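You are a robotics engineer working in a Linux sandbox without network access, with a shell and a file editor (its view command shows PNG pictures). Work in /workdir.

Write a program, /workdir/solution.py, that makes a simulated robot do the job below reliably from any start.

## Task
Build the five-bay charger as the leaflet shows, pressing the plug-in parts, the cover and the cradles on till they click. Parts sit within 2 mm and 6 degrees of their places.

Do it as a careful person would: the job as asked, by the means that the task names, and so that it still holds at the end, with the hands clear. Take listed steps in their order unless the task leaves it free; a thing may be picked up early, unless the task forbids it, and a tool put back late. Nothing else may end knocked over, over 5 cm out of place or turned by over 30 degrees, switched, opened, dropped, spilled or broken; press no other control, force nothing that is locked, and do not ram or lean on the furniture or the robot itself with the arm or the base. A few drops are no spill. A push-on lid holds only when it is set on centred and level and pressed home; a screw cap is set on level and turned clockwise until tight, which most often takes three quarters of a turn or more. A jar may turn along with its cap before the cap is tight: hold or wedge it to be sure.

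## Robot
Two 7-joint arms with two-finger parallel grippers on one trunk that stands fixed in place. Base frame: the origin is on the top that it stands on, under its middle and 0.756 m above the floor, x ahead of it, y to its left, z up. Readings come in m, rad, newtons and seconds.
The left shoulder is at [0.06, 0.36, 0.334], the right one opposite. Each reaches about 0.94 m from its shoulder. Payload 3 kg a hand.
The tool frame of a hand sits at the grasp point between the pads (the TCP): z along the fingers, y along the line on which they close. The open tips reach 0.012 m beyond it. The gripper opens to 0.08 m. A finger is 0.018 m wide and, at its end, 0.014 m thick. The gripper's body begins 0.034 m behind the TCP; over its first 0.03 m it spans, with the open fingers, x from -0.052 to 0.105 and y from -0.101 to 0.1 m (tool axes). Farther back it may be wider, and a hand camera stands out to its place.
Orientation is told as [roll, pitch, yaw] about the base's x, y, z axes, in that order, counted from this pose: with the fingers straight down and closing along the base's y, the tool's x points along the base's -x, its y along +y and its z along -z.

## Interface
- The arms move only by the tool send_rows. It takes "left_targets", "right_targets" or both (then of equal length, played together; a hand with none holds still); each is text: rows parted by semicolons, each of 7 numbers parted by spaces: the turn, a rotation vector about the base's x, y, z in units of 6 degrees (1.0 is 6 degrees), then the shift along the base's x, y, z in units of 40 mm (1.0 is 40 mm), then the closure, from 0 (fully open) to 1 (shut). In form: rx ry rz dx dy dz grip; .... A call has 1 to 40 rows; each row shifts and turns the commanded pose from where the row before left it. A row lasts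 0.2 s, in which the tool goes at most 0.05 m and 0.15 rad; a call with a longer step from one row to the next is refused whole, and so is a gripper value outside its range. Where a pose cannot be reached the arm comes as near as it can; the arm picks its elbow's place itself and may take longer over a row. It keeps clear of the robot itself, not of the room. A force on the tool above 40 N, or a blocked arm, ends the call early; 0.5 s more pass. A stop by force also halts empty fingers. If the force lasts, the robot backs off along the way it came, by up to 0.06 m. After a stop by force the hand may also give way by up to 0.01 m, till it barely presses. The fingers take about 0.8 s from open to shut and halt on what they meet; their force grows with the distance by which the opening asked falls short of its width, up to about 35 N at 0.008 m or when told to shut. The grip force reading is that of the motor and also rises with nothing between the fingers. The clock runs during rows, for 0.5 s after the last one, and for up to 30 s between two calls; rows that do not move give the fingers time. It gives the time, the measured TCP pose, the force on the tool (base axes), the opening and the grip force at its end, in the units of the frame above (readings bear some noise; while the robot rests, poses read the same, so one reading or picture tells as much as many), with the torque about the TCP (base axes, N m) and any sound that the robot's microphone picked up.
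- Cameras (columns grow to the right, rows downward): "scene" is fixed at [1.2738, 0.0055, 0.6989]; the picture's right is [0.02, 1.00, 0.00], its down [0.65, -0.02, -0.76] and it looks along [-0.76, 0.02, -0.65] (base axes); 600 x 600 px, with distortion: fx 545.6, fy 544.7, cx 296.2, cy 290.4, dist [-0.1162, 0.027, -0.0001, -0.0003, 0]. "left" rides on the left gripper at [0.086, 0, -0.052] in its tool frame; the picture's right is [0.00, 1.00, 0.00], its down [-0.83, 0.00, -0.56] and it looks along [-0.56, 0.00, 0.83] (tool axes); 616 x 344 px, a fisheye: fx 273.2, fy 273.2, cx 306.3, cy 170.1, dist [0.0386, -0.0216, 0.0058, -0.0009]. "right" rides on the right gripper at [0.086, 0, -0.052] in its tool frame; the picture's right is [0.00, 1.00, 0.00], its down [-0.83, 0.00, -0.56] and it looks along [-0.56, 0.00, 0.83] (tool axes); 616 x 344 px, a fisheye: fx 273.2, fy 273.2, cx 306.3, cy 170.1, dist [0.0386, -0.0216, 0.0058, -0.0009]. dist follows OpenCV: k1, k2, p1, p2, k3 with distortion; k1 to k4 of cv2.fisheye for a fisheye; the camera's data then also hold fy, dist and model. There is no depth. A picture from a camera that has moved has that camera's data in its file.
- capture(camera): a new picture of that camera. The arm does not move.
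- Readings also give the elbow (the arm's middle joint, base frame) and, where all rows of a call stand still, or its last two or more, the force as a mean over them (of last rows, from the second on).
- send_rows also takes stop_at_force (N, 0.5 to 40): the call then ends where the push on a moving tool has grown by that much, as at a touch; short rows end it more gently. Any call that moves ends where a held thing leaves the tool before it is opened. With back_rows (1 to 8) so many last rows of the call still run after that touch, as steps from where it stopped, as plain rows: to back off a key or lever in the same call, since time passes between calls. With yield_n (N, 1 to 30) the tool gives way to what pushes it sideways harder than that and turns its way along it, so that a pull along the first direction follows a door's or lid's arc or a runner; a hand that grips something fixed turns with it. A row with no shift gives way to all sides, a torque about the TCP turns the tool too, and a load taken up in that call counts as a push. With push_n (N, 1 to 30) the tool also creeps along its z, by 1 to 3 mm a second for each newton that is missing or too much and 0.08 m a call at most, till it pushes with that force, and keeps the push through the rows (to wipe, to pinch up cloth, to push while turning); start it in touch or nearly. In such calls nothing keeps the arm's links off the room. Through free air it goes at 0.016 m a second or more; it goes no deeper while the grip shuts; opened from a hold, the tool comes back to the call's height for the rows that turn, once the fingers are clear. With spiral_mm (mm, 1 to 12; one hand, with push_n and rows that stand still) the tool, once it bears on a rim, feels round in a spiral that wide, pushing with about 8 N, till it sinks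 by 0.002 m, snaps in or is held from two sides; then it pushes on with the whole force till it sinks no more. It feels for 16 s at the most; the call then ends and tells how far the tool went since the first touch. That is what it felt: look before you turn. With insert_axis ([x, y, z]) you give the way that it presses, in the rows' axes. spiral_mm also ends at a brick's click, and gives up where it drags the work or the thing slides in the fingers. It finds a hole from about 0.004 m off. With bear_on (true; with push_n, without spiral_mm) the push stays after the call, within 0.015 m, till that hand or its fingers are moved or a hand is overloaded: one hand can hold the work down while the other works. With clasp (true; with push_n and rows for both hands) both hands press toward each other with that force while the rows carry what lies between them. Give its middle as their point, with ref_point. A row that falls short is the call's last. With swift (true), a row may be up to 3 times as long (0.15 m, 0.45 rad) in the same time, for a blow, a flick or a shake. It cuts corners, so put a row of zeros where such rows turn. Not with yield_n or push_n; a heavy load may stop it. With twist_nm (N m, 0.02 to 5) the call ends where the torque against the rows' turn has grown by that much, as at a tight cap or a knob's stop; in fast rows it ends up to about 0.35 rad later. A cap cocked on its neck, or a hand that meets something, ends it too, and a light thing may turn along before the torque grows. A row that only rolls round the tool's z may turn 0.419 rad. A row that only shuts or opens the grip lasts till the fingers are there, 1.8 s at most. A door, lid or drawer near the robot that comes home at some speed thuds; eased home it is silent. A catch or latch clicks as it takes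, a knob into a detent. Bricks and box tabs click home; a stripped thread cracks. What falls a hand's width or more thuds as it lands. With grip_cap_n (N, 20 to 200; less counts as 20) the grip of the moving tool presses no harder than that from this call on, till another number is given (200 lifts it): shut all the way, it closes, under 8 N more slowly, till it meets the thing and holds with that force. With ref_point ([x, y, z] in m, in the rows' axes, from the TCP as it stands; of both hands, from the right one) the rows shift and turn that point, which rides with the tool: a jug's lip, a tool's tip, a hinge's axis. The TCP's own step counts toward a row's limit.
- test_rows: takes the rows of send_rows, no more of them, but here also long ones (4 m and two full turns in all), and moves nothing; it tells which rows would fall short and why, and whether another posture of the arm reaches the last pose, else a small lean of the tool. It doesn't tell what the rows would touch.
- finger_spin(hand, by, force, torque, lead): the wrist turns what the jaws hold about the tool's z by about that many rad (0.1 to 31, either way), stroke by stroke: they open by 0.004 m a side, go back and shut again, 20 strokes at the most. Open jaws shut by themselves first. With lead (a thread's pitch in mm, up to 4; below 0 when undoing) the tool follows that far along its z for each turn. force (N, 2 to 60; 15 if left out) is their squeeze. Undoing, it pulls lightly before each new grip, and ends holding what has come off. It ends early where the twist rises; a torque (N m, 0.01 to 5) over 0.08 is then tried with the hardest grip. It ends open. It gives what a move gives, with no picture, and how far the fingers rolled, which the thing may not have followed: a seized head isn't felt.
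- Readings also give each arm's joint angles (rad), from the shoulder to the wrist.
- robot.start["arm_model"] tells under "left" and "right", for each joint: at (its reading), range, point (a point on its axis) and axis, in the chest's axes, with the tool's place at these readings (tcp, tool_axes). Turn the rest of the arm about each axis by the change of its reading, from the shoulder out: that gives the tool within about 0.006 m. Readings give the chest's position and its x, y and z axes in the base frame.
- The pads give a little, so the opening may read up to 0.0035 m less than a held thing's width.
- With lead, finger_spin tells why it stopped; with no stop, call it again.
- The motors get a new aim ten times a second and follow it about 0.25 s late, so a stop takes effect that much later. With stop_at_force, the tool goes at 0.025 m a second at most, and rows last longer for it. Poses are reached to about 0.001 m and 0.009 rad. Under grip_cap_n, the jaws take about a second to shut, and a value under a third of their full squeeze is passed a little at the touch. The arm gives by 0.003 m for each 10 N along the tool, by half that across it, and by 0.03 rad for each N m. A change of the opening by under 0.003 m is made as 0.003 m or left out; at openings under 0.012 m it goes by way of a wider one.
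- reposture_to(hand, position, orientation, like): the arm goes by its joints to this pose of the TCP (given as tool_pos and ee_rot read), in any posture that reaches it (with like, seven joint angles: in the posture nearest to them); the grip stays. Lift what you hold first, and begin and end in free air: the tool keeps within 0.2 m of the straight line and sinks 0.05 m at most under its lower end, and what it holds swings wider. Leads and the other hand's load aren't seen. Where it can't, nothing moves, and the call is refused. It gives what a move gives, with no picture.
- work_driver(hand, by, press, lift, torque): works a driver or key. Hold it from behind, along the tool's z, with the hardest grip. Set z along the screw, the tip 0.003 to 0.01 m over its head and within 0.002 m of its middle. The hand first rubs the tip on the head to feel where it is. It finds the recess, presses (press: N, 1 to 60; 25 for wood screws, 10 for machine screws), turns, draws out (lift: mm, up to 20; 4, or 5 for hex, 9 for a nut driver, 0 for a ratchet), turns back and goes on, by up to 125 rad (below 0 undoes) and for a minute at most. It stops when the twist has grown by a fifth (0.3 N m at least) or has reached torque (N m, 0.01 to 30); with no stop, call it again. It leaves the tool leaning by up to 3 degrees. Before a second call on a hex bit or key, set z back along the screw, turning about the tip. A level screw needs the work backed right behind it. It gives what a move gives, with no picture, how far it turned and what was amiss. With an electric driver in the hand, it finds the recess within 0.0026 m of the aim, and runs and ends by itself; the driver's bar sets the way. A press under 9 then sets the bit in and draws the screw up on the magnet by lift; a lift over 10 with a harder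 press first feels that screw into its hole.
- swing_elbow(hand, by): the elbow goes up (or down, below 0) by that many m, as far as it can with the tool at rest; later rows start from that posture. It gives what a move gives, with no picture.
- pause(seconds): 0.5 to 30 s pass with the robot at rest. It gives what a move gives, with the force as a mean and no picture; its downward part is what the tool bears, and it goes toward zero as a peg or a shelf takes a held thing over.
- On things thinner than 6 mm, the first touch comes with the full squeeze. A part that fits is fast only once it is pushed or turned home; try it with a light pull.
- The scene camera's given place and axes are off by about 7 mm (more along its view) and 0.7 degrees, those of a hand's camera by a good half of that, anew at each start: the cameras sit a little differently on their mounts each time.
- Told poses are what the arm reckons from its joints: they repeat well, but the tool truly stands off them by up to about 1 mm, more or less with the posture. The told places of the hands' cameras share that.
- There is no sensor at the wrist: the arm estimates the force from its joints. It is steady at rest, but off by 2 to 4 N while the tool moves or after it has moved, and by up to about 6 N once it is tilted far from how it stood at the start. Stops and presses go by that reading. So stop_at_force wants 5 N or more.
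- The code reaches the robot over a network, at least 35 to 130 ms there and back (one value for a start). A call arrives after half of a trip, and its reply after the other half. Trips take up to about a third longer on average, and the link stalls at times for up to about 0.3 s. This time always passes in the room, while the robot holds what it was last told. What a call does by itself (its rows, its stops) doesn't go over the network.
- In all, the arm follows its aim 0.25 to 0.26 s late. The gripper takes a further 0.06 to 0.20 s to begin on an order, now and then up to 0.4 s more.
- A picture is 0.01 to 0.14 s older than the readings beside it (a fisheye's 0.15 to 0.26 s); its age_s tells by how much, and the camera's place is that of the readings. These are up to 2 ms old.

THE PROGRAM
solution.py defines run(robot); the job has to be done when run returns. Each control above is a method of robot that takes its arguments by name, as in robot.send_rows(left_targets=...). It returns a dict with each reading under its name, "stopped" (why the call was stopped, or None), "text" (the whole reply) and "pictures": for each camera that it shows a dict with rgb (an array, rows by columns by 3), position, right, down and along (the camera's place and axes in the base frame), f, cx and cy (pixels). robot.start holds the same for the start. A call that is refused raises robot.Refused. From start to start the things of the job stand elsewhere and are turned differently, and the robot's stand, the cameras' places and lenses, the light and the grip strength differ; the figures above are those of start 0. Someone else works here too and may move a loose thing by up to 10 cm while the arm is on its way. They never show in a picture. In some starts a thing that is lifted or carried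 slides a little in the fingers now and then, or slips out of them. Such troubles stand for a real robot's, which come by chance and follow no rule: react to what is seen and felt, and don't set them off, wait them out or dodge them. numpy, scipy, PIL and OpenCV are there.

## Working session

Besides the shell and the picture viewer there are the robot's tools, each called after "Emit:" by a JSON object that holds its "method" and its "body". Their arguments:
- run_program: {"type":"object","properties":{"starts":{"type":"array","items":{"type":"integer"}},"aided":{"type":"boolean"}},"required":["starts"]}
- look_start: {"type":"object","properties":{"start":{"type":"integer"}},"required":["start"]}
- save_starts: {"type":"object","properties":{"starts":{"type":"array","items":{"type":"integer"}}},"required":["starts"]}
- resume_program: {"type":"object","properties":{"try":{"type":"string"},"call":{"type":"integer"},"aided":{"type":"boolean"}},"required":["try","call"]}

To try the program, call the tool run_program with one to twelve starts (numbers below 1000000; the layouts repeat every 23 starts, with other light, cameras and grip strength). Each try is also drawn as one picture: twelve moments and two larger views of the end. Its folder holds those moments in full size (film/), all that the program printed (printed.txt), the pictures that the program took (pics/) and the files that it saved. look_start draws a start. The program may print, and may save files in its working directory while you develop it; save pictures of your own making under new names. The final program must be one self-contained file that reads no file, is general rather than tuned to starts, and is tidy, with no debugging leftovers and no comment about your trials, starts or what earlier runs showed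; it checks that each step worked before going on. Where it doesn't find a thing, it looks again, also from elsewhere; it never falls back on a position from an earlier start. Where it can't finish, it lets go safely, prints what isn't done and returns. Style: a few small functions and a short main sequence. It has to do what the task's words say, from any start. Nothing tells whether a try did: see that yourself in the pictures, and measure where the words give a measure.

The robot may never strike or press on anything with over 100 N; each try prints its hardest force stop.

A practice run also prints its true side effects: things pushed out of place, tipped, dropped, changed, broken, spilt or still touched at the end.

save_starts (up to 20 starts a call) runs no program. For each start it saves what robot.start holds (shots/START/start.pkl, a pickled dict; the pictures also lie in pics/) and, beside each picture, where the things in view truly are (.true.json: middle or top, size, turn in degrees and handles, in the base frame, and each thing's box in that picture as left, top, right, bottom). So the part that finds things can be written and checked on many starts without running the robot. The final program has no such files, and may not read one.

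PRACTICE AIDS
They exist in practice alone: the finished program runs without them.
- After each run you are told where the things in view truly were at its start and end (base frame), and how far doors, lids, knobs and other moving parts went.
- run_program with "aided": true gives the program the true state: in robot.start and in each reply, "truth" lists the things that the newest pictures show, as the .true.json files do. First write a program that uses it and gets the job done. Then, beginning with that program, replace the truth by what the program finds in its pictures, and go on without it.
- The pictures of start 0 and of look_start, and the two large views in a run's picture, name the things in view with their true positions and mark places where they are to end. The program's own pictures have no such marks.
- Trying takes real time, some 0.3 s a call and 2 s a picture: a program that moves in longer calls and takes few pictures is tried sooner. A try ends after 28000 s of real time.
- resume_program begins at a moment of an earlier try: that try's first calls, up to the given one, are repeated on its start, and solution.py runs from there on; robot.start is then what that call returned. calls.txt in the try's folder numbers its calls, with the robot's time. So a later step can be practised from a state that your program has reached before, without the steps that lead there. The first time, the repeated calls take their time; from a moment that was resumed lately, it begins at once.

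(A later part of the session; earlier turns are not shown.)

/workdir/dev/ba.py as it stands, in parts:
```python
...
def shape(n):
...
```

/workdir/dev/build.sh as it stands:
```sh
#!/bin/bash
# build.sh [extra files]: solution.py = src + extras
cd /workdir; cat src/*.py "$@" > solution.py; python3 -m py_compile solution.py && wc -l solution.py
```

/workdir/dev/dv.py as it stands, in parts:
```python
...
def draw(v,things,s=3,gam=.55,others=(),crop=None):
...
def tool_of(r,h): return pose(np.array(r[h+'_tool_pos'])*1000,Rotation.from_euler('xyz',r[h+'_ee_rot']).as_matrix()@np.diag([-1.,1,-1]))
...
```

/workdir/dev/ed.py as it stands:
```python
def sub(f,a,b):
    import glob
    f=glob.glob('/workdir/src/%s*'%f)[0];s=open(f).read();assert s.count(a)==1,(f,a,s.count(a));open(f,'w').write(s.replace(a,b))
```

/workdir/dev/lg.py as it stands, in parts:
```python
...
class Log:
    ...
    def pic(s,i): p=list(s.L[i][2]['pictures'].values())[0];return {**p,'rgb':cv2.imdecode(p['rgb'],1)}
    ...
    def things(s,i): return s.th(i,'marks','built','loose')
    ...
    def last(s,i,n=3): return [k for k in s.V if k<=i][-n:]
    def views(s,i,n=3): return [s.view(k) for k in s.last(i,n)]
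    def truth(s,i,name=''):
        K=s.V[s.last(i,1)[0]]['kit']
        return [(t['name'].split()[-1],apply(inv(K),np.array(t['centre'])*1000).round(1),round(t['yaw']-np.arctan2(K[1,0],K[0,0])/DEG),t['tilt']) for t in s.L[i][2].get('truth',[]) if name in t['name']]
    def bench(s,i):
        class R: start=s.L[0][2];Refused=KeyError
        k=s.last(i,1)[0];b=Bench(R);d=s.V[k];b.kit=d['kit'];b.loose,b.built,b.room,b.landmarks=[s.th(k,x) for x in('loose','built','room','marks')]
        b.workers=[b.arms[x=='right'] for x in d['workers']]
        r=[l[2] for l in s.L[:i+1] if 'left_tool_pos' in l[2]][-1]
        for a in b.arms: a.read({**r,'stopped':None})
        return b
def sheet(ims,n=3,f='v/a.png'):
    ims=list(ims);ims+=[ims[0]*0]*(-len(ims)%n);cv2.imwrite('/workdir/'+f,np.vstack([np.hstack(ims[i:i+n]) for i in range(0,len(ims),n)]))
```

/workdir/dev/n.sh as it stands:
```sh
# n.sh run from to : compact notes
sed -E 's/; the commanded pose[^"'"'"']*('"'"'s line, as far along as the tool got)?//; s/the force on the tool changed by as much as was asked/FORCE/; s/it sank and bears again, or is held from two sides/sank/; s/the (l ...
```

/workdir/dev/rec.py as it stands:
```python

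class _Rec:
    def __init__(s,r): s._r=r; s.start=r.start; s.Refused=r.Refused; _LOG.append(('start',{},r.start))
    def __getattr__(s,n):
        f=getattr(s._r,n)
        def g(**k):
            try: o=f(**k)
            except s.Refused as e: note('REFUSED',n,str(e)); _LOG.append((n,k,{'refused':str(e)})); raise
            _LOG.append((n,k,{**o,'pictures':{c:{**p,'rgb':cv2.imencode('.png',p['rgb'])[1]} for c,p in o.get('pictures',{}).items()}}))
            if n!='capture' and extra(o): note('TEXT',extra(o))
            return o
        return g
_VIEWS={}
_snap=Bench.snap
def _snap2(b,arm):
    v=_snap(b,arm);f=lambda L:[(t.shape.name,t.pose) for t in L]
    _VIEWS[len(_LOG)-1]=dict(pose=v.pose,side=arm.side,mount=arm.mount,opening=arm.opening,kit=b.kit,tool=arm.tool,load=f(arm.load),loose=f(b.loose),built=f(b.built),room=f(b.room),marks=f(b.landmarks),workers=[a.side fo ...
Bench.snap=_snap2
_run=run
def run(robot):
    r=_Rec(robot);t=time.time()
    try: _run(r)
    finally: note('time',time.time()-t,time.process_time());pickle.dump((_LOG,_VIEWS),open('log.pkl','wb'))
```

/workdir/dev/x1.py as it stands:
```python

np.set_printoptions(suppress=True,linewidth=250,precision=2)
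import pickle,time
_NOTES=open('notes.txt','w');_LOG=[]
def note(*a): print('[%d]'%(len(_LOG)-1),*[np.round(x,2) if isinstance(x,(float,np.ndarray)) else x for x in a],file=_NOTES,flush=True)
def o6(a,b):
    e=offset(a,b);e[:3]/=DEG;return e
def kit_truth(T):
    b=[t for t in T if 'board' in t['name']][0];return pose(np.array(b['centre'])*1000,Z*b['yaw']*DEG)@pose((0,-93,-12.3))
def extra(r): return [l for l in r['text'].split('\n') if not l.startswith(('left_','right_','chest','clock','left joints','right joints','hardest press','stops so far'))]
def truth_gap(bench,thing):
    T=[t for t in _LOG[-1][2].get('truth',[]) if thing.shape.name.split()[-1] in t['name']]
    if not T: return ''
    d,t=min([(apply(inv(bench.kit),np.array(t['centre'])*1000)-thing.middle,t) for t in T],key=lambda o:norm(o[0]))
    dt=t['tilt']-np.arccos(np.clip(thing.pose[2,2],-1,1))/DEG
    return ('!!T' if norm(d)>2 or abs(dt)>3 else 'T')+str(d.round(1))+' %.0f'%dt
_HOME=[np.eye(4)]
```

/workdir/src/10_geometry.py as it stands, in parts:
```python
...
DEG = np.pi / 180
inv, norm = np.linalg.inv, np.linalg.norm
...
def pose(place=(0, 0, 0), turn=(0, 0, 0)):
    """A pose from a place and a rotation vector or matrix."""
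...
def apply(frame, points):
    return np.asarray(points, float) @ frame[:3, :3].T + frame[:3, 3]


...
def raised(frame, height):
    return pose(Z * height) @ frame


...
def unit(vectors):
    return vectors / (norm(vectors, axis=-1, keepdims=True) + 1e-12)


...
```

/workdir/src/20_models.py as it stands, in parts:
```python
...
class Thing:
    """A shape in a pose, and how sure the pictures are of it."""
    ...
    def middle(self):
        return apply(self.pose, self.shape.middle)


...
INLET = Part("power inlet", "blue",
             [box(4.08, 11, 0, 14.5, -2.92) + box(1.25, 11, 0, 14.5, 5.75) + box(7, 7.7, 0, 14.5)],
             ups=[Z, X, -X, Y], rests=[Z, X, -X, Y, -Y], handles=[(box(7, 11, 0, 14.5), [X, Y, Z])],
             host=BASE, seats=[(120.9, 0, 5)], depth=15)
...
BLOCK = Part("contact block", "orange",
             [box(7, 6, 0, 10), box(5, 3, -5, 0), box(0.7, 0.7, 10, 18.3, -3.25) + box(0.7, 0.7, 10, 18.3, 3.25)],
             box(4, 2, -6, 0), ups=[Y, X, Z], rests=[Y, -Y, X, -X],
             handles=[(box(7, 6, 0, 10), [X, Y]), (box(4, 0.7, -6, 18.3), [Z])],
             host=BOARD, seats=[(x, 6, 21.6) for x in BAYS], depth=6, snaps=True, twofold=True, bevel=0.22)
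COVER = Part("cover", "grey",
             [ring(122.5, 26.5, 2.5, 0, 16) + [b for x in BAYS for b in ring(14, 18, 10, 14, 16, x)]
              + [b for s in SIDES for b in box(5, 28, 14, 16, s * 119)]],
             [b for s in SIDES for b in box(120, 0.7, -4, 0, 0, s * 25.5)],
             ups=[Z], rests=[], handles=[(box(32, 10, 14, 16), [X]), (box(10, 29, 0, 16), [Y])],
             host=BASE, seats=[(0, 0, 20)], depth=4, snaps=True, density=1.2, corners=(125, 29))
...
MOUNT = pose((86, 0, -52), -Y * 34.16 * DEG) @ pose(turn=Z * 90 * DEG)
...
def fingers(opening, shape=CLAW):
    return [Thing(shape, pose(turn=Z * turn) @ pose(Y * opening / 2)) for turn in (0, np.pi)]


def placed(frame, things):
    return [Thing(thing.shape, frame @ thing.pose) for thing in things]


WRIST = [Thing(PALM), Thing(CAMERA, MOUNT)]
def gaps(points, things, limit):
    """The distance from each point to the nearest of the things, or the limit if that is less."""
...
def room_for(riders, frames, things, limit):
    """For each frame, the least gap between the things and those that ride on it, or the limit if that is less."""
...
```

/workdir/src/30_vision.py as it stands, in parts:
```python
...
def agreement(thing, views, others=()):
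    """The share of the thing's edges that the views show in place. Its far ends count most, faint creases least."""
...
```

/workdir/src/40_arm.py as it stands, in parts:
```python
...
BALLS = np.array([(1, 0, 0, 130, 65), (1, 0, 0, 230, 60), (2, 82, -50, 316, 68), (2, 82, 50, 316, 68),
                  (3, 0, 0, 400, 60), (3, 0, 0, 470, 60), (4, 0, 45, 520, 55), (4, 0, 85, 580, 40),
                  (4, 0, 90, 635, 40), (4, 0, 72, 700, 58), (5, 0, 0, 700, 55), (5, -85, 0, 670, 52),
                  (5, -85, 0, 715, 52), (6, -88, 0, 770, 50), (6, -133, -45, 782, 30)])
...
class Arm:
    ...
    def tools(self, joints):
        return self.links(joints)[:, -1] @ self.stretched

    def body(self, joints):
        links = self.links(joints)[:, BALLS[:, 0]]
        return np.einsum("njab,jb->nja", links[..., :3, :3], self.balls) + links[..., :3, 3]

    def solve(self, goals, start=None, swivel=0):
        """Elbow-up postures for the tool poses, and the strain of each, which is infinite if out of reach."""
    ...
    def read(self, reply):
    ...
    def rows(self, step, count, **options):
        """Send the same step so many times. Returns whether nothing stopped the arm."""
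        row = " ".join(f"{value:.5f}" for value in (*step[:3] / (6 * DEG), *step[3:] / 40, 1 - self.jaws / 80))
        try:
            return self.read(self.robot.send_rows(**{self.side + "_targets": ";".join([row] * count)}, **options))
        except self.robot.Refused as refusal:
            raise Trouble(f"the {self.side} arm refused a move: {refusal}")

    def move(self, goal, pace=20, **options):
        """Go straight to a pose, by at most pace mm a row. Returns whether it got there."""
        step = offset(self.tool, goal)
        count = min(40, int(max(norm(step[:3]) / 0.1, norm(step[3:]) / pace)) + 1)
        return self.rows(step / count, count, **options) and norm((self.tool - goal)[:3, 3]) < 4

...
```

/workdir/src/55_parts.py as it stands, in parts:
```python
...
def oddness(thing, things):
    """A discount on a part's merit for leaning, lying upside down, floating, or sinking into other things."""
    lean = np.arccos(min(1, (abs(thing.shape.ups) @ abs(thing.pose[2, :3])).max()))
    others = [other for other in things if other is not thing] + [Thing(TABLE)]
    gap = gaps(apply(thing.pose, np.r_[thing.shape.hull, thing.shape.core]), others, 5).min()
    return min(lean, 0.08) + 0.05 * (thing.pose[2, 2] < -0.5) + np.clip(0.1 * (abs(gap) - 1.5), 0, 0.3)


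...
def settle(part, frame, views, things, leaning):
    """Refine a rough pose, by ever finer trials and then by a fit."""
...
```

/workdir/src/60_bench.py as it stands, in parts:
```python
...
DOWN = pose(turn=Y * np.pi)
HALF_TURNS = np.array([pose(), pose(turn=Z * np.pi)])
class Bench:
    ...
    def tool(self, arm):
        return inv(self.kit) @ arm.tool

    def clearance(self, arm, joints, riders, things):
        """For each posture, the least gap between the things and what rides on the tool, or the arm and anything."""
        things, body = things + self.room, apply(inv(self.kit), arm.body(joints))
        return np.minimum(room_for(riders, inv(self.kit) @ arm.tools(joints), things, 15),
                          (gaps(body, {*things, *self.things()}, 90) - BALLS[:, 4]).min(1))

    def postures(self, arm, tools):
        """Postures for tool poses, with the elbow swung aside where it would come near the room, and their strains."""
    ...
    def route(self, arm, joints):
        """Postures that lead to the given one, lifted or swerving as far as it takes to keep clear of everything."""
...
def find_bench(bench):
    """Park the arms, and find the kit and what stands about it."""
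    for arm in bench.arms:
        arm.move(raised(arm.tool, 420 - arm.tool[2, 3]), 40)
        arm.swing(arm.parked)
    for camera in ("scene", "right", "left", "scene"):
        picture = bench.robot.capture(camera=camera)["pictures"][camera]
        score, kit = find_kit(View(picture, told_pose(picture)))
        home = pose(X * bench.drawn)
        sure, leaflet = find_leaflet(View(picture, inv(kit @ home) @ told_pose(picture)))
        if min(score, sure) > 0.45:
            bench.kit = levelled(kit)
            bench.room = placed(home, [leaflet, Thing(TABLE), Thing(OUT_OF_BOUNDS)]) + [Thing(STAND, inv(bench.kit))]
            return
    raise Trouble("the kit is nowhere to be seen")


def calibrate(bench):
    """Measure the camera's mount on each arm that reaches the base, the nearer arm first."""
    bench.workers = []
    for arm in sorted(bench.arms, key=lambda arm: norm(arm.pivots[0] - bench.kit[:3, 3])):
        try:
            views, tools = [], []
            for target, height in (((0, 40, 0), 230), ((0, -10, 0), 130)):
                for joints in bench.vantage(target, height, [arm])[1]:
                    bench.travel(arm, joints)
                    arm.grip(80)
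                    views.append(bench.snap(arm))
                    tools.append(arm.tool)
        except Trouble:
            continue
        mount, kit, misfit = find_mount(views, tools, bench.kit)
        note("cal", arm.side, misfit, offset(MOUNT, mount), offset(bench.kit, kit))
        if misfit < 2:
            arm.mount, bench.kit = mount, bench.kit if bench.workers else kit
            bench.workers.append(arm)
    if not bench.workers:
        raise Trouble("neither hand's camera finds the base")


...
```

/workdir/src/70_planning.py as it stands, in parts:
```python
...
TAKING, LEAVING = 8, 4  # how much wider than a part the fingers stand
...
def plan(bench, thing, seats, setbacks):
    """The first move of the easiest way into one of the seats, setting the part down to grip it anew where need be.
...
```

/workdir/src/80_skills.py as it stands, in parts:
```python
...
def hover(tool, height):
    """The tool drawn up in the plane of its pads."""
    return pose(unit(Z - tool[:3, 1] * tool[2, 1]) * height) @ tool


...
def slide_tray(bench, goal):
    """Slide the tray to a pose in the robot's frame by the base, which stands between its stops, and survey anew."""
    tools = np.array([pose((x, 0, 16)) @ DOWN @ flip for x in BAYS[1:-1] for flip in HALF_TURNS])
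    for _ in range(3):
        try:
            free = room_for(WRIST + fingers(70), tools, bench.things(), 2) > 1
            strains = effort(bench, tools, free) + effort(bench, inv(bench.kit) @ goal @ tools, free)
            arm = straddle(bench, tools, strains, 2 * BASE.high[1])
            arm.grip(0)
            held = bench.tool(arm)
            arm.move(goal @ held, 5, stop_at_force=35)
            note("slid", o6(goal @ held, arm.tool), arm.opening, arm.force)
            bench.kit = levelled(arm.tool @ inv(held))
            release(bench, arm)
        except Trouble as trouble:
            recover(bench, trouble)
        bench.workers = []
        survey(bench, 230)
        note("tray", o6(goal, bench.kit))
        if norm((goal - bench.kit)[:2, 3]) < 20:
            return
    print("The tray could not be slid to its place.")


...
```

View /workdir/runs/035_start2317/film.png

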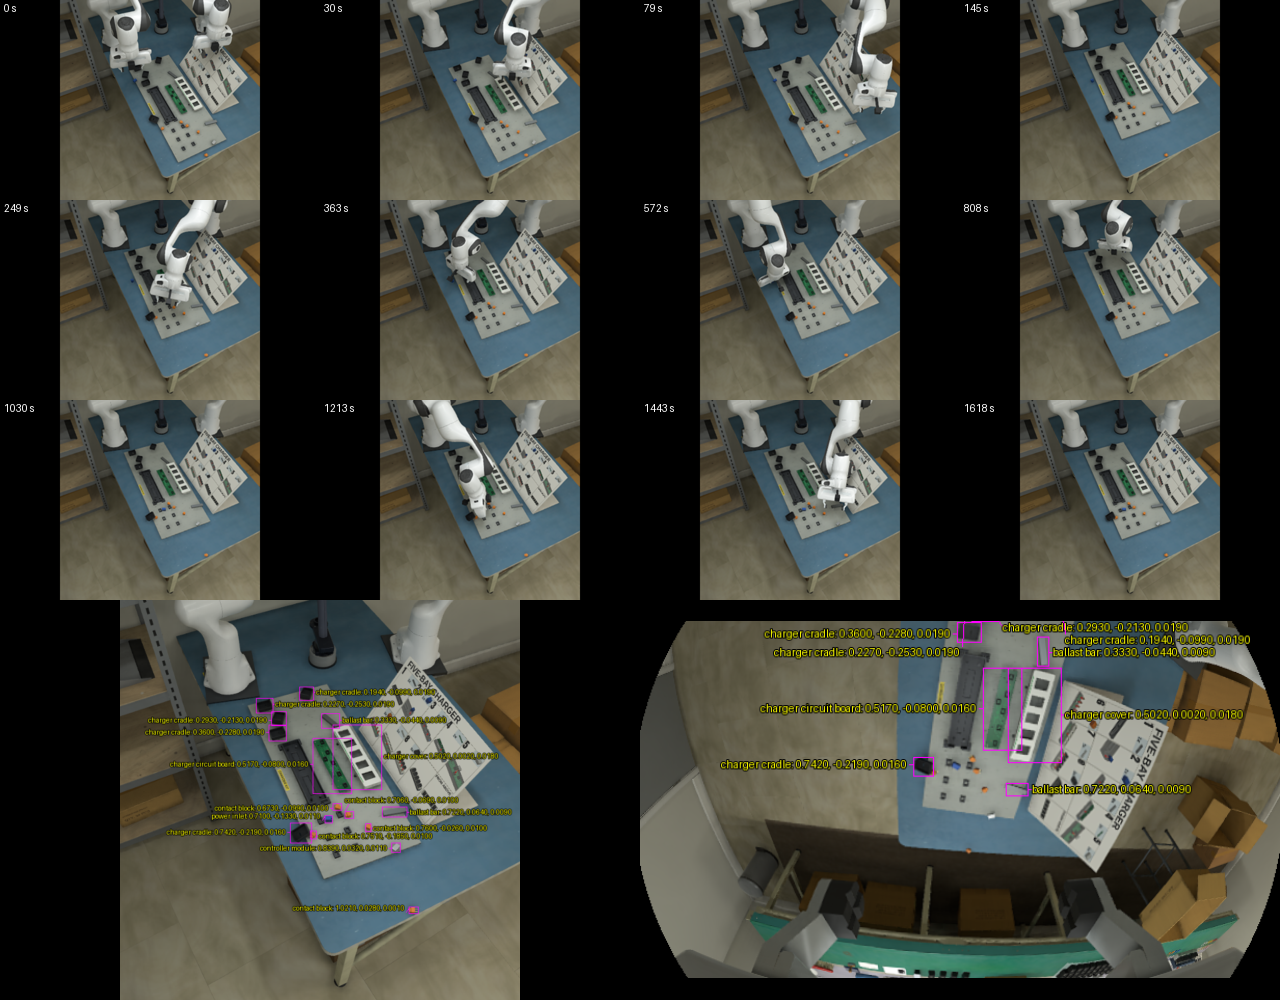

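```bash
cd /workdir && export OMP_NUM_THREADS=1 OPENBLAS_NUM_THREADS=1; cat > /tmp/a.py <<'E'
exec(open('/workdir/dev/lg.py').read())
L=Log('035_start2317')
for i in range(441,451):
    n,k,r=L.L[i];print(i,n,{a:(str(b)[:70]) for a,b in k.items()},r.get('stopped'),r.get('right_opening'),r.get('right_ft_force'),r.get('right_tool_pos'),r.get('right_ee_rot'),r.get('heard'))
print(L.L[448][2]['text'][:900])
K=L.V[L.last(448,1)[0]]['kit'];print(K,inv(K)@tool_of(L.L[447][2],'right'));print(L.truth(446,'inlet'),L.truth(446,'board'))
ims=[cv2.resize(L.pic(i)['rgb'][...,::-1],None,fx=1.3,fy=1.3) for i in L.last(448,2)+[min(k for k in L.V if k>448)]]
sheet(ims,2)
for i in range(212,219):
    n,k,r=L.L[i];print(i,n,r.get('right_tool_pos'),r.get('right_joint angles'))
E
python3 /tmp/a.py
```

```text
441 capture {'camera': 'left'} None None None None None None
442 send_rows {'right_targets': '0.00000 0.00000 0.00000 0.00000 0.00000 0.00000 0.72500'} None 0.0215 [-2.3, 1.1, -0.8] [0.4376, -0.2212, 0.6692] [-0.002, -0.002, 0.349] None
443 reposture_to {'hand': 'left', 'position': '[0.4617113340086736, 0.360225422927727, 0.669341241032977]', 'orientation': '[1.2474418134595322e-05, -0.0016316229040063135, -7.5738125130332225e-', 'like': '[0.0, -0.3, 0.0, 1.5, 0.0, 1.94, 0.0]'} None 0.0215 [-2.5, 1.8, -0.9] [0.4376, -0.2211, 0.6692] [-0.002, -0.002, 0.349] None
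444 reposture_to {'hand': 'right', 'position': '[0.4447611928741426, -0.038851815918849925, 0.34525020342303286]', 'orientation': '[-0.12881056375264693, 0.26485766588674453, 0.9354919028002169]', 'like': '[0.8075838343295214, -0.008835583151085596, -0.047064423110501484, 2.0'} None 0.0215 [-1.7, -0.9, 1.2] [0.445, -0.0396, 0.3449] [-0.127, 0.265, 0.935] None
445 reposture_to {'hand': 'right', 'position': '[0.23614164773258003, -0.04475658173542047, 0.058203463932487466]', 'orientation': '[0.00252457532680328, 0.5282561971966566, 1.744294175373006]', 'like': '[1.255167668659043, 0.2823288336978288, -0.09112884622100297, 2.522251'} None 0.0215 [1.1, 0.7, -0.7] [0.236, -0.0453, 0.0583] [0.005, 0.532, 1.747] None
446 capture {'camera': 'right'} None None None None None None
447 send_rows {'right_targets': '0.00908 -0.00020 -0.00473 0.00122 0.00135 -0.08914 0.72500;0.00908 -0.', 'stop_at_force': '8'} None 0.0215 [-0.2, 0.5, 2.5] [0.236, -0.0452, 0.0333] [0.004, 0.522, 1.745] None
448 send_rows {'right_targets': '0.00000 0.00000 0.00000 0.00000 0.00000 0.00000 1.00000'} stopped in row 1 (right hand): the force on the tool passed its limit at 146 N (the readings are from after the stop); the commanded pose is now the measured one 0.0 [0.7, 0.5, 1.1] [0.2363, -0.0457, 0.0338] [0.003, 0.525, 1.746] None
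449 send_rows {'right_targets': '0.00000 0.00000 0.00000 0.00000 0.00000 0.00000 0.77500'} None 0.018 [0.2, 0.2, 0.6] [0.2363, -0.0457, 0.0337] [0.003, 0.524, 1.746] None
450 send_rows {'right_targets': '0.00000 0.00000 0.00000 0.00045 0.00008 0.17500 0.77500;0.00000 0.0000'} None 0.018 [-0.2, 0.8, 1.2] [0.2362, -0.0457, 0.0689] [0.003, 0.524, 1.746] None
clock: 776.8
left_tool_pos: [0.4614, 0.3605, 0.6689]
left_ee_rot: [0.0, -0.001, -0.003]
left_ft_force: [0.4, -0.9, 2.4]
left_mean force: [-0.8, -1.71, 2.22]
left_wrist_torque: [0.0, 0.1, -0.1]
left_opening: 0.08
left_grasp_force: 0.0
left_joint angles: [0.009, -0.302, -0.007, 1.503, -0.003, 1.939, -0.002]
left_elbow: [0.0451, 0.3611, 0.6601]
right_tool_pos: [0.2363, -0.0457, 0.0338]
right_ee_rot: [0.003, 0.525, 1.746]
right_ft_force: [0.7, 0.5, 1.1]
right_mean force: [-0.27, -1.57, 16.26]
right_wrist_torque: [0.02, 0.28, 0.28]
right_opening: 0.0
right_grasp_force: 24.6
right_joint angles: [1.215, 0.353, -0.059, 2.51, -0.379, 0.764, -0.251]
right_elbow: [0.1299, -0.1869, 0.602]
right joints allow a turn about the tool's z of: [2.967, -3.84]
chest position: [0.0, 0.0002, 0.3338]
chest axes: [[1.0, 0.0, 0.0], [0.0, 1.0, 0.0], [0.0, 0.0, 1.0]]
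stops so far: 1, the hardest at 146 N
stopped in
[[   0.98   -0.18    0.    528.1 ]
 [   0.18    0.98    0.   -163.48]
 [   0.      0.      1.     14.16]
 [   0.      0.      0.      1.  ]] [[  -0.01   -1.     -0.01 -266.1 ]
 [  -0.87    0.01   -0.5   168.84]
 [   0.5     0.     -0.87   19.14]
 [   0.      0.      0.      1.  ]]
[('inlet', array([-263.6,  171.6,   -3.2]), 1, 0)] [('board', array([ 2.9, 83.3,  1.8]), 0, 0)]
212 capture None None
213 send_rows [0.4374, -0.2223, 0.6684] [0.332, -0.3, 0.012, 1.503, 0.005, 1.941, -0.007]
214 reposture_to [0.4375, -0.222, 0.6684] [0.332, -0.3, 0.012, 1.501, 0.005, 1.941, -0.007]
215 reposture_to [0.4374, -0.222, 0.6684] [0.332, -0.3, 0.012, 1.501, 0.005, 1.941, -0.007]
216 reposture_to [0.4374, -0.222, 0.6684] [0.332, -0.3, 0.012, 1.501, 0.005, 1.941, -0.007]
217 reposture_to [0.4374, -0.222, 0.6684] [0.332, -0.3, 0.012, 1.501, 0.005, 1.941, -0.007]
218 reposture_to [0.4374, -0.2222, 0.6684] [0.332, -0.3, 0.012, 1.503, 0.005, 1.941, -0.007]
```

View /workdir/v/a.png

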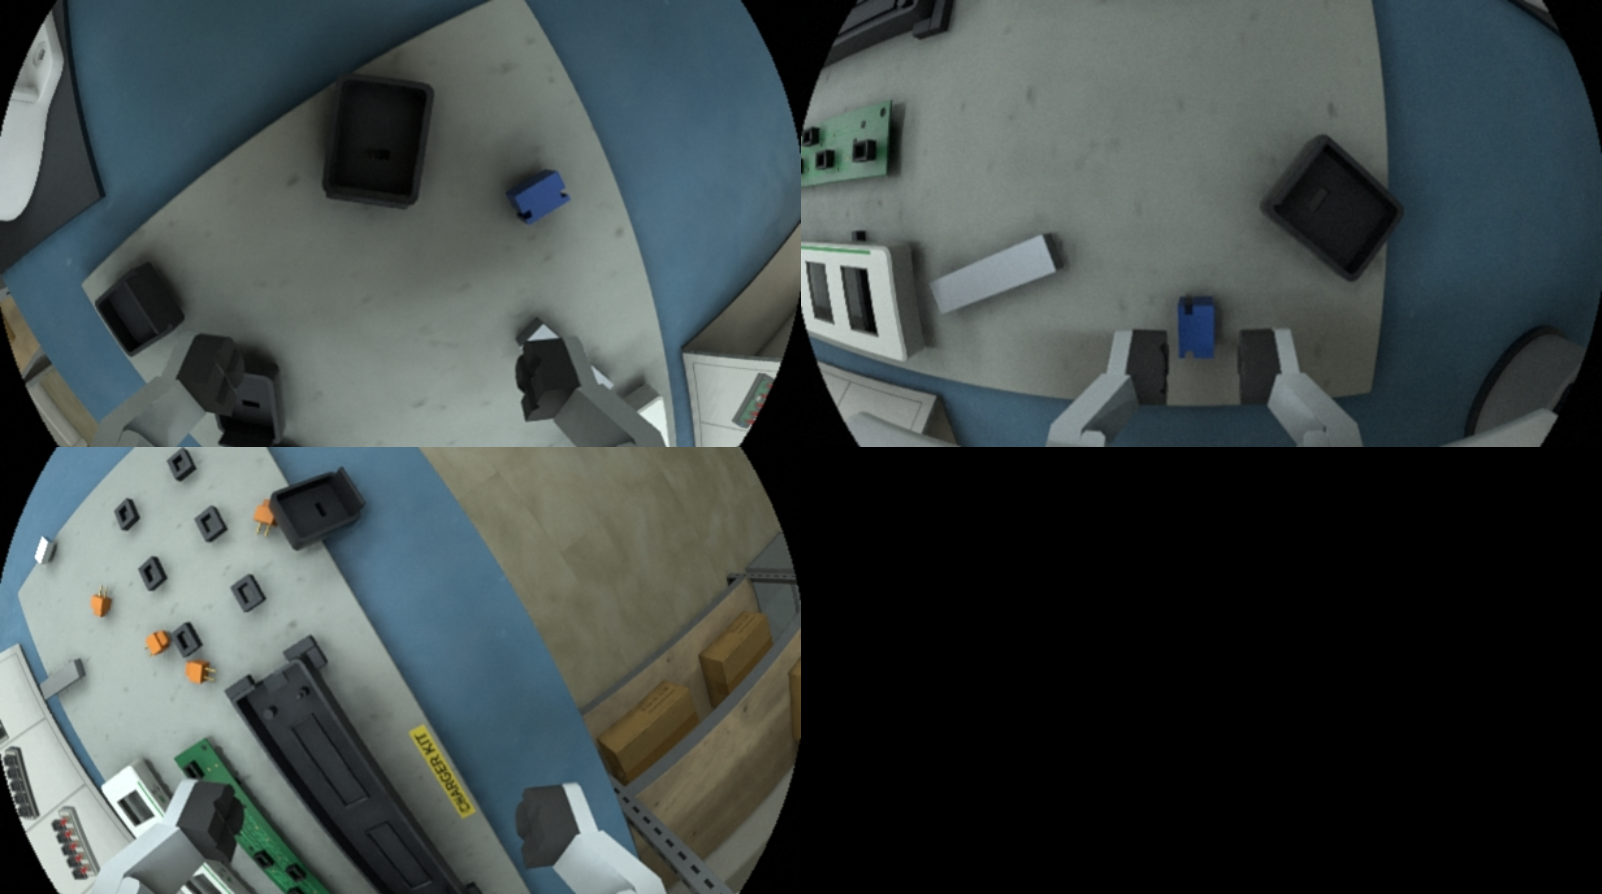

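```bash
cd /workdir && head -5 runs/033_start2318/calls.txt | cut -c1-200; grep -h -B2 "passed its limit" runs/02[78]*/notes.txt runs/031*/notes.txt | cut -c1-220; grep -l "limit" runs/03[03]*/calls.txt; export OMP_NUM_THREADS=1 OPENBLAS_NUM_THREADS=1; cat > /tmp/a.py <<'E'
exec(open('/workdir/dev/lg.py').read())
L=Log('035_start2317')
k=min(k for k in L.V if k>212);b=L.bench(k)
for a in b.arms:a.joints=a.parked;a.tool=a.tools(a.parked[None])[0];a.opening=22
th=[t for t in b.loose if t.shape is INLET][0];print(th.middle,th.pose[2],apply(b.kit,th.middle))
m=plan(b,th,INLET.seats,0);tool=th.pose@m.shove@m.grasp;arm=m.arm
j,s=b.postures(arm,tool[None]);j2,s2=arm.solve((b.kit@hover(tool,25))[None],j[0]);print(j,s,j2,s2,arm.limits)
for t in b.things()+b.room:
    c=b.clearance.__func__
    g=(gaps(apply(inv(b.kit),arm.body(np.r_[j,j2])),[t],90)-BALLS[:,4]).min(1);r=room_for(WRIST+fingers(22),inv(b.kit)@arm.tools(np.r_[j,j2]),[t],15)
    if min(g.min(),r.min())<14:print(t.shape.name,g,r)
for lift in (40,90,160,260):
    q,s=arm.solve(raised(arm.tools(j2)[0],lift)[None],j2[0]);print(lift,q,s,b.clearance(arm,q,WRIST+fingers(22),b.things()))
try:b.route(arm,j2[0])
except Trouble as e:print(e)
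E
python3 /tmp/a.py
```

```text
1 1.4 s send_rows
2 3.3 s reposture_to
3 4.5 s send_rows
4 6.1 s reposture_to
5 6.1 s capture
[709] plan 4.4 left 48.0 [ 0.  0. -8.] twist 0 tilt [0, 0, 0] [46.  0. 36.] [0. 0. 1.]
[713] last look [ 0.03  0.18 -0.05  0.2   0.17  0.11] 0.71 0.71 124
[715] TEXT ['stopped in row 1 (left hand): the force on the tool passed its limit at 40 N (the readings are from after the stop); the commanded pose is now the measured one']
[ -79.76 -104.25    1.91] [0.  1.  0.  1.9] [ 469.6  -282.76   13.19]
  plan 13.29 right 14.0 [  4.5   0.  -14. ] twist 0 tilt [50, 40, 30] [-279.74  180.45    1.05] [0.   0.17 0.98]
[[-0.31  0.54  0.21  2.31  0.81  0.96  0.38]] [0.61] [[-0.31  0.47  0.21  2.34  0.8   1.    0.41]] [0.11] [[-2.86 -1.73 -2.86  0.1  -2.86 -0.58 -3.65]
 [ 2.86  1.73  2.86  3.04  2.86  3.12  2.08]]
power inlet [22. 22.] [ 4.   12.03]
table [22. 22.] [ 8.84 15.  ]
space off the table's corner [14.5  -0.47] [15. 15.]
40 [[-0.32  0.36  0.22  2.37  0.79  1.07  0.46]] [0.11] [-24.59]
90 [[-0.33  0.23  0.22  2.39  0.77  1.16  0.52]] [0.1] [-40.45]
160 [[-0.34  0.07  0.21  2.39  0.75  1.3   0.61]] [0.1] [-20.04]
260 [[-0.36 -0.11  0.2   2.32  0.73  1.51  0.74]] [0.09] [6.42]
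there is no clear way for the right arm
```

```bash
cd /workdir && cat > /tmp/e1.py <<'E'
exec(open('/workdir/dev/ed.py').read())
sub('60','''            views, tools = [], []
''','''            views, tools, arm.mount = [], [], MOUNT
''')
sub('60','''        home = pose(X * bench.drawn)
''','''        home = pose() if bench.home is None else inv(bench.kit) @ bench.home
''')
sub('80','''            held = bench.tool(arm)
            arm.move(goal @ held, 5, stop_at_force=35)
            note("slid", o6(goal @ held, arm.tool), arm.opening, arm.force)
''','''            held, shift = bench.tool(arm), (goal - bench.kit)[:3, 3] * (1, 1, 0)
            give = 10 * unit(shift) + 6 * Z * (shift[0] > 0)  # the arm lags under the load, and sinks as it pushes
            for step, count in ((give, 3), (shift, 40), (-give, 3)):
                if not arm.rows(np.r_[0, 0, 0, step / count], count):
                    break
                note("slid", o6(goal @ held, arm.tool), arm.opening, arm.force)
''')
E
python3 /tmp/e1.py; bash dev/build.sh dev/x1.py dev/rec.py
```

```text
1618 solution.py
```

Emit:
{"method": "run_program", "body": {"starts": [2317,2340], "aided": true}}

```text
start 2317: the program ran to its end; ended at 1924 s after 1111 calls; force stops 0; side effects: none; picture: runs/036_start2317/film.png
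truly, at the start (base frame, m): power inlet middle [0.467, -0.267, 0.011], turned 29.0 degrees; ballast bar middle [0.464, -0.024, 0.009], turned -146.0 degrees; ballast bar middle [0.845, 0.108, 0.009], turned -86.0 degrees; charger circuit board middle [0.649, -0.049, 0.016], turned 14.0 degrees; contact block middle [0.826, -0.165, 0.01], turned -139.0 degrees; contact block middle [0.889, 0.02, 0.01], turned 55.0 degrees; contact block middle [1.021, 0.028, 0.001], turned -13.0 degrees; contact block middle [0.838, -0.027, 0.01], turned -166.0 degrees; contact block middle [0.807, -0.058, 0.01], turned -30.0 degrees; controller module middle [0.964, 0.084, 0.011], turned 130.0 degrees; charger cover middle [0.629, 0.032, 0.018], turned 14.0 degrees; charger cradle middle [0.503, -0.205, 0.019], turned 14.0 degrees; charger cradle middle [0.434, -0.195, 0.019], turned -111.0 degrees; charger cradle middle [0.371, -0.238, 0.019], turned 14.0 degrees; charger cradle middle [0.764, -0.203, 0.016], turned 142.0 degrees; charger cradle middle [0.328, -0.088, 0.019], turned -114.0 degrees
truly, at the end (base frame, m): power inlet middle [0.788, -0.116, 0.016], turned 13.0 degrees; charger circuit board middle [0.671, -0.143, 0.022], turned 13.0 degrees; contact block middle [0.76, -0.117, 0.033], turned -167.0 degrees; contact block middle [0.67, -0.138, 0.033], turned 13.0 degrees; contact block middle [1.021, 0.028, 0.001], turned -13.0 degrees; contact block middle [0.581, -0.159, 0.033], turned -167.0 degrees; contact block middle [0.715, -0.127, 0.033], turned -167.0 degrees; controller module middle [0.651, -0.159, 0.028], turned 13.0 degrees; charger cover middle [0.631, 0.028, 0.018], turned 14.0 degrees; charger cradle middle [0.502, -0.207, 0.019], turned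 13.0 degrees; charger cradle middle [0.434, -0.195, 0.019], turned -111.0 degrees; charger cradle middle [0.37, -0.238, 0.019], turned 13.0 degrees; charger cradle middle [0.741, -0.22, 0.014], turned -170.0 degrees; charger cradle middle [0.328, -0.089, 0.019], turned -115.0 degrees
Setback: the contact block lies out of reach.
Setback: the contact block lies out of reach.
Setback: the contact block lies out of reach.
Setback: the contact block lies out of reach.
Setback: the contact block lies out of reach.
Setback: the contact block lies out of reach.
Setback: the contact block lies out of reach.
Setback: the contact block lies out of reach.
Setback: the contact block lies out of reach.
Stopped, as a contact block could not be built in. Not built in: 1 contact block, 1 cover, 5 cradle.

start 2340: the program ran to its end; ended at 2469 s after 1556 calls; force stops 0; side effects: none; picture: runs/036_start2340/film.png
truly, at the start (base frame, m): power inlet middle [0.467, -0.267, 0.011], turned 29.0 degrees; ballast bar middle [0.464, -0.024, 0.009], turned -146.0 degrees; ballast bar middle [0.845, 0.108, 0.009], turned -86.0 degrees; charger circuit board middle [0.649, -0.049, 0.016], turned 14.0 degrees; contact block middle [0.826, -0.165, 0.01], turned -139.0 degrees; contact block middle [0.889, 0.02, 0.01], turned 55.0 degrees; contact block middle [1.021, 0.028, 0.001], turned -13.0 degrees; contact block middle [0.838, -0.027, 0.01], turned -166.0 degrees; contact block middle [0.807, -0.058, 0.01], turned -30.0 degrees; controller module middle [0.964, 0.084, 0.011], turned 130.0 degrees; charger cover middle [0.629, 0.032, 0.018], turned 14.0 degrees; charger cradle middle [0.503, -0.205, 0.019], turned 14.0 degrees; charger cradle middle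 [0.434, -0.195, 0.019], turned -111.0 degrees; charger cradle middle [0.371, -0.238, 0.019], turned 14.0 degrees; charger cradle middle [0.764, -0.203, 0.016], turned 142.0 degrees; charger cradle middle [0.328, -0.088, 0.019], turned -114.0 degrees
truly, at the end (base frame, m): power inlet middle [0.789, -0.11, 0.016], turned 13.0 degrees; charger circuit board middle [0.671, -0.138, 0.022], turned 13.0 degrees; contact block middle [0.625, -0.142, 0.033], turned -167.0 degrees; contact block middle [0.58, -0.153, 0.033], turned -167.0 degrees; contact block middle [0.999, 0.038, 0.001], turned -12.0 degrees; contact block middle [0.759, -0.111, 0.033], turned -167.0 degrees; contact block middle [0.715, -0.121, 0.033], turned -167.0 degrees; controller module middle [0.651, -0.154, 0.028], turned 12.0 degrees; charger cover middle [0.633, 0.033, 0.018], turned 13.0 degrees; charger cradle middle [0.503, -0.202, 0.019], turned 13.0 degrees; charger cradle middle [0.434, -0.19, 0.019], turned -111.0 degrees; charger cradle middle [0.37, -0.233, 0.019], turned 13.0 degrees; charger cradle middle [0.765, -0.228, 0.01], turned 123.0 degrees; charger cradle middle [0.33, -0.082, 0.019], turned -115.0 degrees
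Setback: the power inlet does not go into its seat.
Setback: the contact block lies out of reach.
Setback: the contact block lies out of reach.
Setback: no loose contact block is to be seen.
Setback: the contact block lies out of reach.
Setback: the contact block lies out of reach.
Setback: no loose contact block is to be seen.
Setback: the contact block lies out of reach.
Setback: no loose contact block is to be seen.
Setback: no loose contact block is to be seen.
Stopped, as a contact block could not be built in. Not built in: 1 contact block, 1 cover, 5 cradle.
```

```bash
cd /workdir; for s in 2317 2340; do bash dev/n.sh 036_start$s 0 9000 300 | grep  "slid\|tray\|cal\|TROUB\|stroke\|dipped\|raked\|inspect block .5\|inspect cover" | head -48; echo; done
```

```text
[18] cal right .57 [0 -.01 .01 3.56 -.43 -1.95] [0 0 -.01 .89 10.13 -2.48]
[35] cal left .62 [-0 -0 0 -4.26 6.16 8.55] [0 0 0 .09 .76 .12]
[77] slid [.5 -1.53 -.11 152.98 38.15 3.68] 57.7 [20.3 5.7 -.3]
[78] slid [.38 -.85 -1.6 -3.82 -2.85 2.18] 58.0 [20.1 5.2 1.9]
[79] slid [-.07 .28 -1.32 -2.92 -2.35 -1.82] 58.0 [-2.9 -2.1 3.9]
[100] cal right .46 [0 -.01 .01 3.55 -.6 -1.98] [0 0 -0 1.73 10.59 -2.72]
[114] cal left .73 [0 -0 0 -4.2 6.37 8.61] [0 0 0 .49 .75 .04]
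[157] tray [0 0 -3.92 -.8 1.31 -.41]
[820] inspect block [532.24 113.93 -2.92] 16 ([532.6, 114.1, -3.], .59
[827] inspect cover [3.47 176.61 14.62] 16 ([49 , 176.3, 14.6], .63
[827] TROUBLE the block lies out of reach
[834] inspect block [532.65 114.09 -3.01] 16 ([532 , 113.8, -3.], .59
[840] inspect cover [49.01 176.32 14.56] 16 ([2.9, 176.3, 14.1], .68
[840] TROUBLE the block lies out of reach
[846] inspect block [532.03 113.82 -3.01] 16 ([532 , 113.7, -2.], .63
[852] inspect cover [2.86 176.26 14.1] 16 ([49.1, 176.3, 14.4], .64
[852] TROUBLE the block lies out of reach
[906] inspect block [532.4 113.75 -3.02] 16 ([532.1, 113.7, -3.], .61
[912] inspect cover [3.24 176.26 14.15] 16 ([48.8, 176 , 13.9], .64
[912] TROUBLE the block lies out of reach
[919] inspect block [532.09 113.65 -3.04] 16 ([532.3, 113.7, -3.], .59
[925] inspect cover [48.82 176.03 13.94] 16 ([2.8, 176.1, 14.], .67
[925] TROUBLE the block lies out of reach
[931] inspect block [532.32 113.68 -3.] 16 ([532.2, 113.7, -3.], .59
[937] inspect cover [2.75 176.12 13.97] 16 ([95.1, 176.3, 15.6], .64
[937] TROUBLE the block lies out of reach
[944] inspect block [532.25 113.72 -3.02] 16 ([532.2, 113.9, -3.], .6
[950] inspect cover [95.06 176.26 15.64] 16 ([2.8, 176.3, 13.9], .65
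[950] TROUBLE the block lies out of reach
[1004] inspect block [532.71 113.99 -2.97] 16 ([532.2, 113.9, -3.], .6
[1010] inspect cover [3.05 176.28 14.14] 16 ([94.9, 176 , 14.8], .63
[1010] TROUBLE the block lies out of reach
[1017] inspect block [532.23 113.87 -3.03] 16 ([532.2, 113.7, -3.], .61
[1023] inspect cover [94.91 176.02 14.82] 16 ([2.8, 176.2, 13.9], .65
[1023] TROUBLE the block lies out of reach
[1034] slid [-.3 .87 -4.12 -155.59 -41.1 .52] 57.7 [-22.6 -5.7 .]
[1035] slid [-.34 .98 -2.91 1.91 -3.4 1.12] 58.0 [-21.9 -4.7 -2.5]
[1036] slid [-.41 .26 -3.08 .81 -4.3 .62] 58.0 [3.3 1.2 .]
[1057] cal right .63 [0 -.01 .01 3.6 -.52 -1.98] [0 0 -.01 -.2 10.55 -4.07]
[1076] cal left .85 [0 -0 .01 -4.28 6.95 8.58] [0 0 -.01 -1.98 -.23 .47]
[1107] tray [0 0 -.91 -2.16 -1.69 -.71]

[17] cal right .36 [-.01 -.01 .01 1.54 -3.66 -3.56] [0 0 -0 -.78 11.66 -9.9]
[34] cal left .56 [0 -0 0 2.82 3.36 .31] [0 0 -0 -.13 -.47 -.11]
[76] slid [.47 -1.42 .03 153.08 37.74 3.99] 57.4 [21.6 5.7 -2.4]
[77] slid [.54 -.81 -1.57 -2.72 -2.46 4.29] 57.8 [21 6.4 .9]
[78] slid [.45 -.42 -1 -2.42 -1.66 4.39] 57.8 [-8.7 -1.9 11.6]
[101] cal right 2.11 [-0 -0 -0 .81 -4.25 -3.91] [0 0 0 -6.17 2.59 5.33]
[115] cal left .55 [0 -0 -0 2.79 3.15 .01] [0 0 -0 -.6 4.23 4.48]
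[156] tray [0 0 -3.35 -.76 -1.71 -.37]
[239] TROUBLE the power inlet does not go into its seat
[825] inspect block [533.34 111.36 -2.95] 16 ([533.4, 111.4, -3.], .59
[831] inspect cover [3.71 176.55 14.31] 16 ([3 , 176.1, 13.9], .64
[831] stroke (2.0, 'left', [.5 , 0 , -.87], [-34.81, 19.71, .] (8.2, 'left', [-.5 , 0 , -.87], [-34.81, 19.71, .] (8.2, 'left', [-.5 , 0 , -.87], [-34.81, 19.71, .]
[843] dipped [-.28 -.05 -.43 .06 -.12 -.08] [-.8 1.2 .5] T[-.3 .3 -1.2] 0
[844] raked [.28 .16 .31 -34.71 19.87 .32] [.8 1.2 1.5]
[911] inspect block [512.39 124.68 -3.07] 16 ([512.1, 124.6, -3.], .58
[917] inspect cover [3.76 176.64 14.36] 16 ([3.2, 176.5, 13.6], .64
[917] TROUBLE the block lies out of reach
[923] inspect block [512.12 124.56 -3.] 16 ([512.2, 124.8, -3.], .6
[929] inspect cover [3.17 176.51 13.62] 16 ([3.1, 176.5, 13.6], .64
[929] TROUBLE the block lies out of reach
[1025] TROUBLE no loose block is to be seen
[1031] inspect block [512.16 124.78 -3.02] 130 ([513 , 124.9, -3.], .64
[1085] inspect block [512.32 124.7 -3.07] 16 ([512.1, 124.6, -3.], .62
[1091] inspect cover [3.82 176.61 14.42] 16 ([3.2, 176.4, 13.8], .66
[1091] TROUBLE the block lies out of reach
[1097] inspect block [512.1 124.64 -3.03] 16 ([512 , 124.6, -3.], .59
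[1103] inspect cover [3.18 176.41 13.79] 16 ([3.3, 176.6, 14.], .63
[1103] TROUBLE the block lies out of reach
[1199] TROUBLE no loose block is to be seen
[1205] inspect block [512 124.64 -3.01] 130 ([512.5, 124.8, -3.], .63
[1211] inspect block [512.46 124.8 -3.04] 16 ([512.1, 124.7, -3.], .61
[1217] inspect cover [3.38 176.68 13.91] 16 ([3.2, 176.5, 13.9], .64
[1217] TROUBLE the block lies out of reach
[1361] TROUBLE no loose block is to be seen
[1367] inspect block [512.05 124.72 -3.03] 130 ([512.3, 124.8, -3.], .65
[1463] TROUBLE no loose block is to be seen
[1474] slid [-.06 .81 -3.47 -155.4 -37.41 1.61] 57.4 [-15.8 -1.5 -2.2]
[1475] slid [-.05 .7 -2.26 .6 .89 2.61] 57.4 [-15.1 -5.4 -2.7]
[1476] slid [-.2 -.16 -2.38 .3 .49 .41] 57.4 [1.7 -6.7 -.4]
[1496] cal right .67 [-.01 -.01 .01 1.23 -3.85 -3.32] [0 0 -0 -.02 12.19 -9.47]
[1518] cal left 1.03 [0 -0 0 2.58 3.33 .47] [0 0 -0 -.36 -1.02 -.35]
[1552] tray [0 0 -1.01 -1.67 .71 -.61]
```

```bash
cd /workdir && export OMP_NUM_THREADS=1 OPENBLAS_NUM_THREADS=1; cat > /tmp/a.py <<'E'
exec(open('/workdir/dev/lg.py').read())
L=Log('036_start2317')
k=min(k for k in L.V if k>840);b=L.bench(k);print(b.room[0].pose)
thing=[t for t in b.loose if t.shape is BLOCK][0];cover=[t for t in b.loose if t.shape is COVER][0];print(thing.middle,cover.pose)
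things, width = [other for other in b.things(thing) if other is not cover] + b.room, 58
foot = (*thing.middle[:2], -8);arm=b.arms[1];end=I
for tilt, flip in itertools.product(range(10, 70, 10), HALF_TURNS):
        way = unit((thing.middle - apply(inv(b.kit), arm.pivots[0])) * (1, 1, 0))
        grasp = end @ pose((-108, 0, 9), -Y * tilt * DEG) @ DOWN @ flip
        dipped = pose(foot, Z * np.arctan2(way[1], way[0])) @ pose(X * 20, Y * 15 * DEG) @ pose((-120, 0, 4)) @ end
        frames, hand = np.array([pose(-way * by) @ dipped for by in range(0, 200, 10)]), WRIST + fingers(width + TAKING)
        steps = np.cumprod(room_for([Thing(COVER)] + placed(grasp, hand), frames, things, 1) > 0.5).sum() - 1
        tools = np.array([cover.pose, dipped, frames[steps]]) @ grasp
        j,s=b.postures(arm, tools)
        print(tilt,steps,s,arm.solve(b.kit@tools)[1],b.clearance(arm,j,WRIST,[]),[(t.shape.name,room_for(hand, tools[:1], [t], 12).round(1)) for t in things if room_for(hand, tools[:1], [t], 12)<12])
vs=L.views(827);T=[t for t in L.things(827) if t.shape is not COVER]+b.room[:1]
for dx in (0,46,92,-46):
    c=settle(COVER,cover.pose@pose(X*dx),vs,T,True);print(dx,c.middle,c.merit,agreement(c,vs,T),oddness(c,T),[round(agreement(c,[v],T),2) for v in vs])
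    if dx==0:c0=c
sheet([draw(v,[c0],1.5,.8,T) for v in vs],2)
E
python3 /tmp/a.py
```

```text
[[  1.    -0.03   0.05 111.63]
 [  0.06   0.5   -0.87 255.35]
 [ -0.     0.87   0.5   -7.92]
 [  0.     0.     0.     1.  ]]
[532.03 113.82  -3.01] [[  1.     0.    -0.     2.87]
 [ -0.     1.    -0.   176.27]
 [  0.     0.     1.     8.1 ]
 [  0.     0.     0.     1.  ]]
10 -1 [inf inf  0.] [0.02  inf 0.  ] [  0.21 -54.08  15.  ] [('tray', array([3.5])), ('leaflet', array([0.2])), ('table', array([10.9]))]
10 -1 [inf inf  0.] [0.02  inf 0.  ] [   0.21 -143.92   15.  ] [('tray', array([3.5])), ('leaflet', array([0.2])), ('table', array([10.9]))]
20 -1 [inf inf  0.] [0.25  inf 0.  ] [  3.76 -81.04  15.  ] [('tray', array([2.5])), ('leaflet', array([3.8])), ('table', array([9.9]))]
20 -1 [inf inf  0.] [0.25  inf 0.  ] [  3.76 -78.5   15.  ] [('tray', array([2.5])), ('leaflet', array([3.8])), ('table', array([9.9]))]
30 -1 [ inf 0.31 0.  ] [1.3  0.31 0.  ] [-18.03  15.    15.  ] [('tray', array([2.])), ('leaflet', array([10.1])), ('table', array([9.5]))]
30 -1 [2.5  0.31 0.  ] [0.61 0.31 0.  ] [10.15 15.   15.  ] [('tray', array([2.])), ('leaflet', array([10.1])), ('table', array([9.5]))]
40 -1 [inf  0.  0.] [inf  0.  0.] [-38.19  15.    15.  ] [('tray', array([-10.])), ('table', array([-2.6]))]
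40 -1 [0.71 0.   0.  ] [0.71 0.   0.  ] [15. 15. 15.] [('tray', array([2.])), ('table', array([9.4]))]
50 -1 [inf 0.  0.6] [inf 0.  0.6] [-53.66  15.    15.  ] [('tray', array([-14.9])), ('table', array([-20.1]))]
50 -1 [0.98 0.   0.6 ] [0.75 0.   0.6 ] [13.29 15.   15.  ] [('tray', array([2.4])), ('table', array([9.8]))]
60 -1 [inf  0. inf] [inf  0. inf] [-78.82  15.    15.  ] [('tray', array([-34.9])), ('table', array([-38.1]))]
60 -1 [ inf 0.   1.41] [0.75 0.   1.35] [ 1.67 15.   14.12] [('tray', array([-5.7])), ('table', array([1.7]))]
0 [  2.87 176.41  14.12] 0.573674803213333 0.5914767992526999 0.017801996039366885 [np.float64(0.57), np.float64(0.6), np.float64(0.6)]
46 [ 49.04 176.06  14.64] 0.5947619771202611 0.62129884882988 0.026536871709618798 [np.float64(0.55), np.float64(0.69), np.float64(0.66)]
92 [ 95.07 175.9   14.58] 0.5250551509721832 0.5577414426586752 0.032686291686492 [np.float64(0.5), np.float64(0.61), np.float64(0.58)]
-46 [-42.97 176.1   14.28] 0.42845079266195724 0.45234929646236705 0.023898503800409802 [np.float64(0.4), np.float64(0.44), np.float64(0.51)]
```

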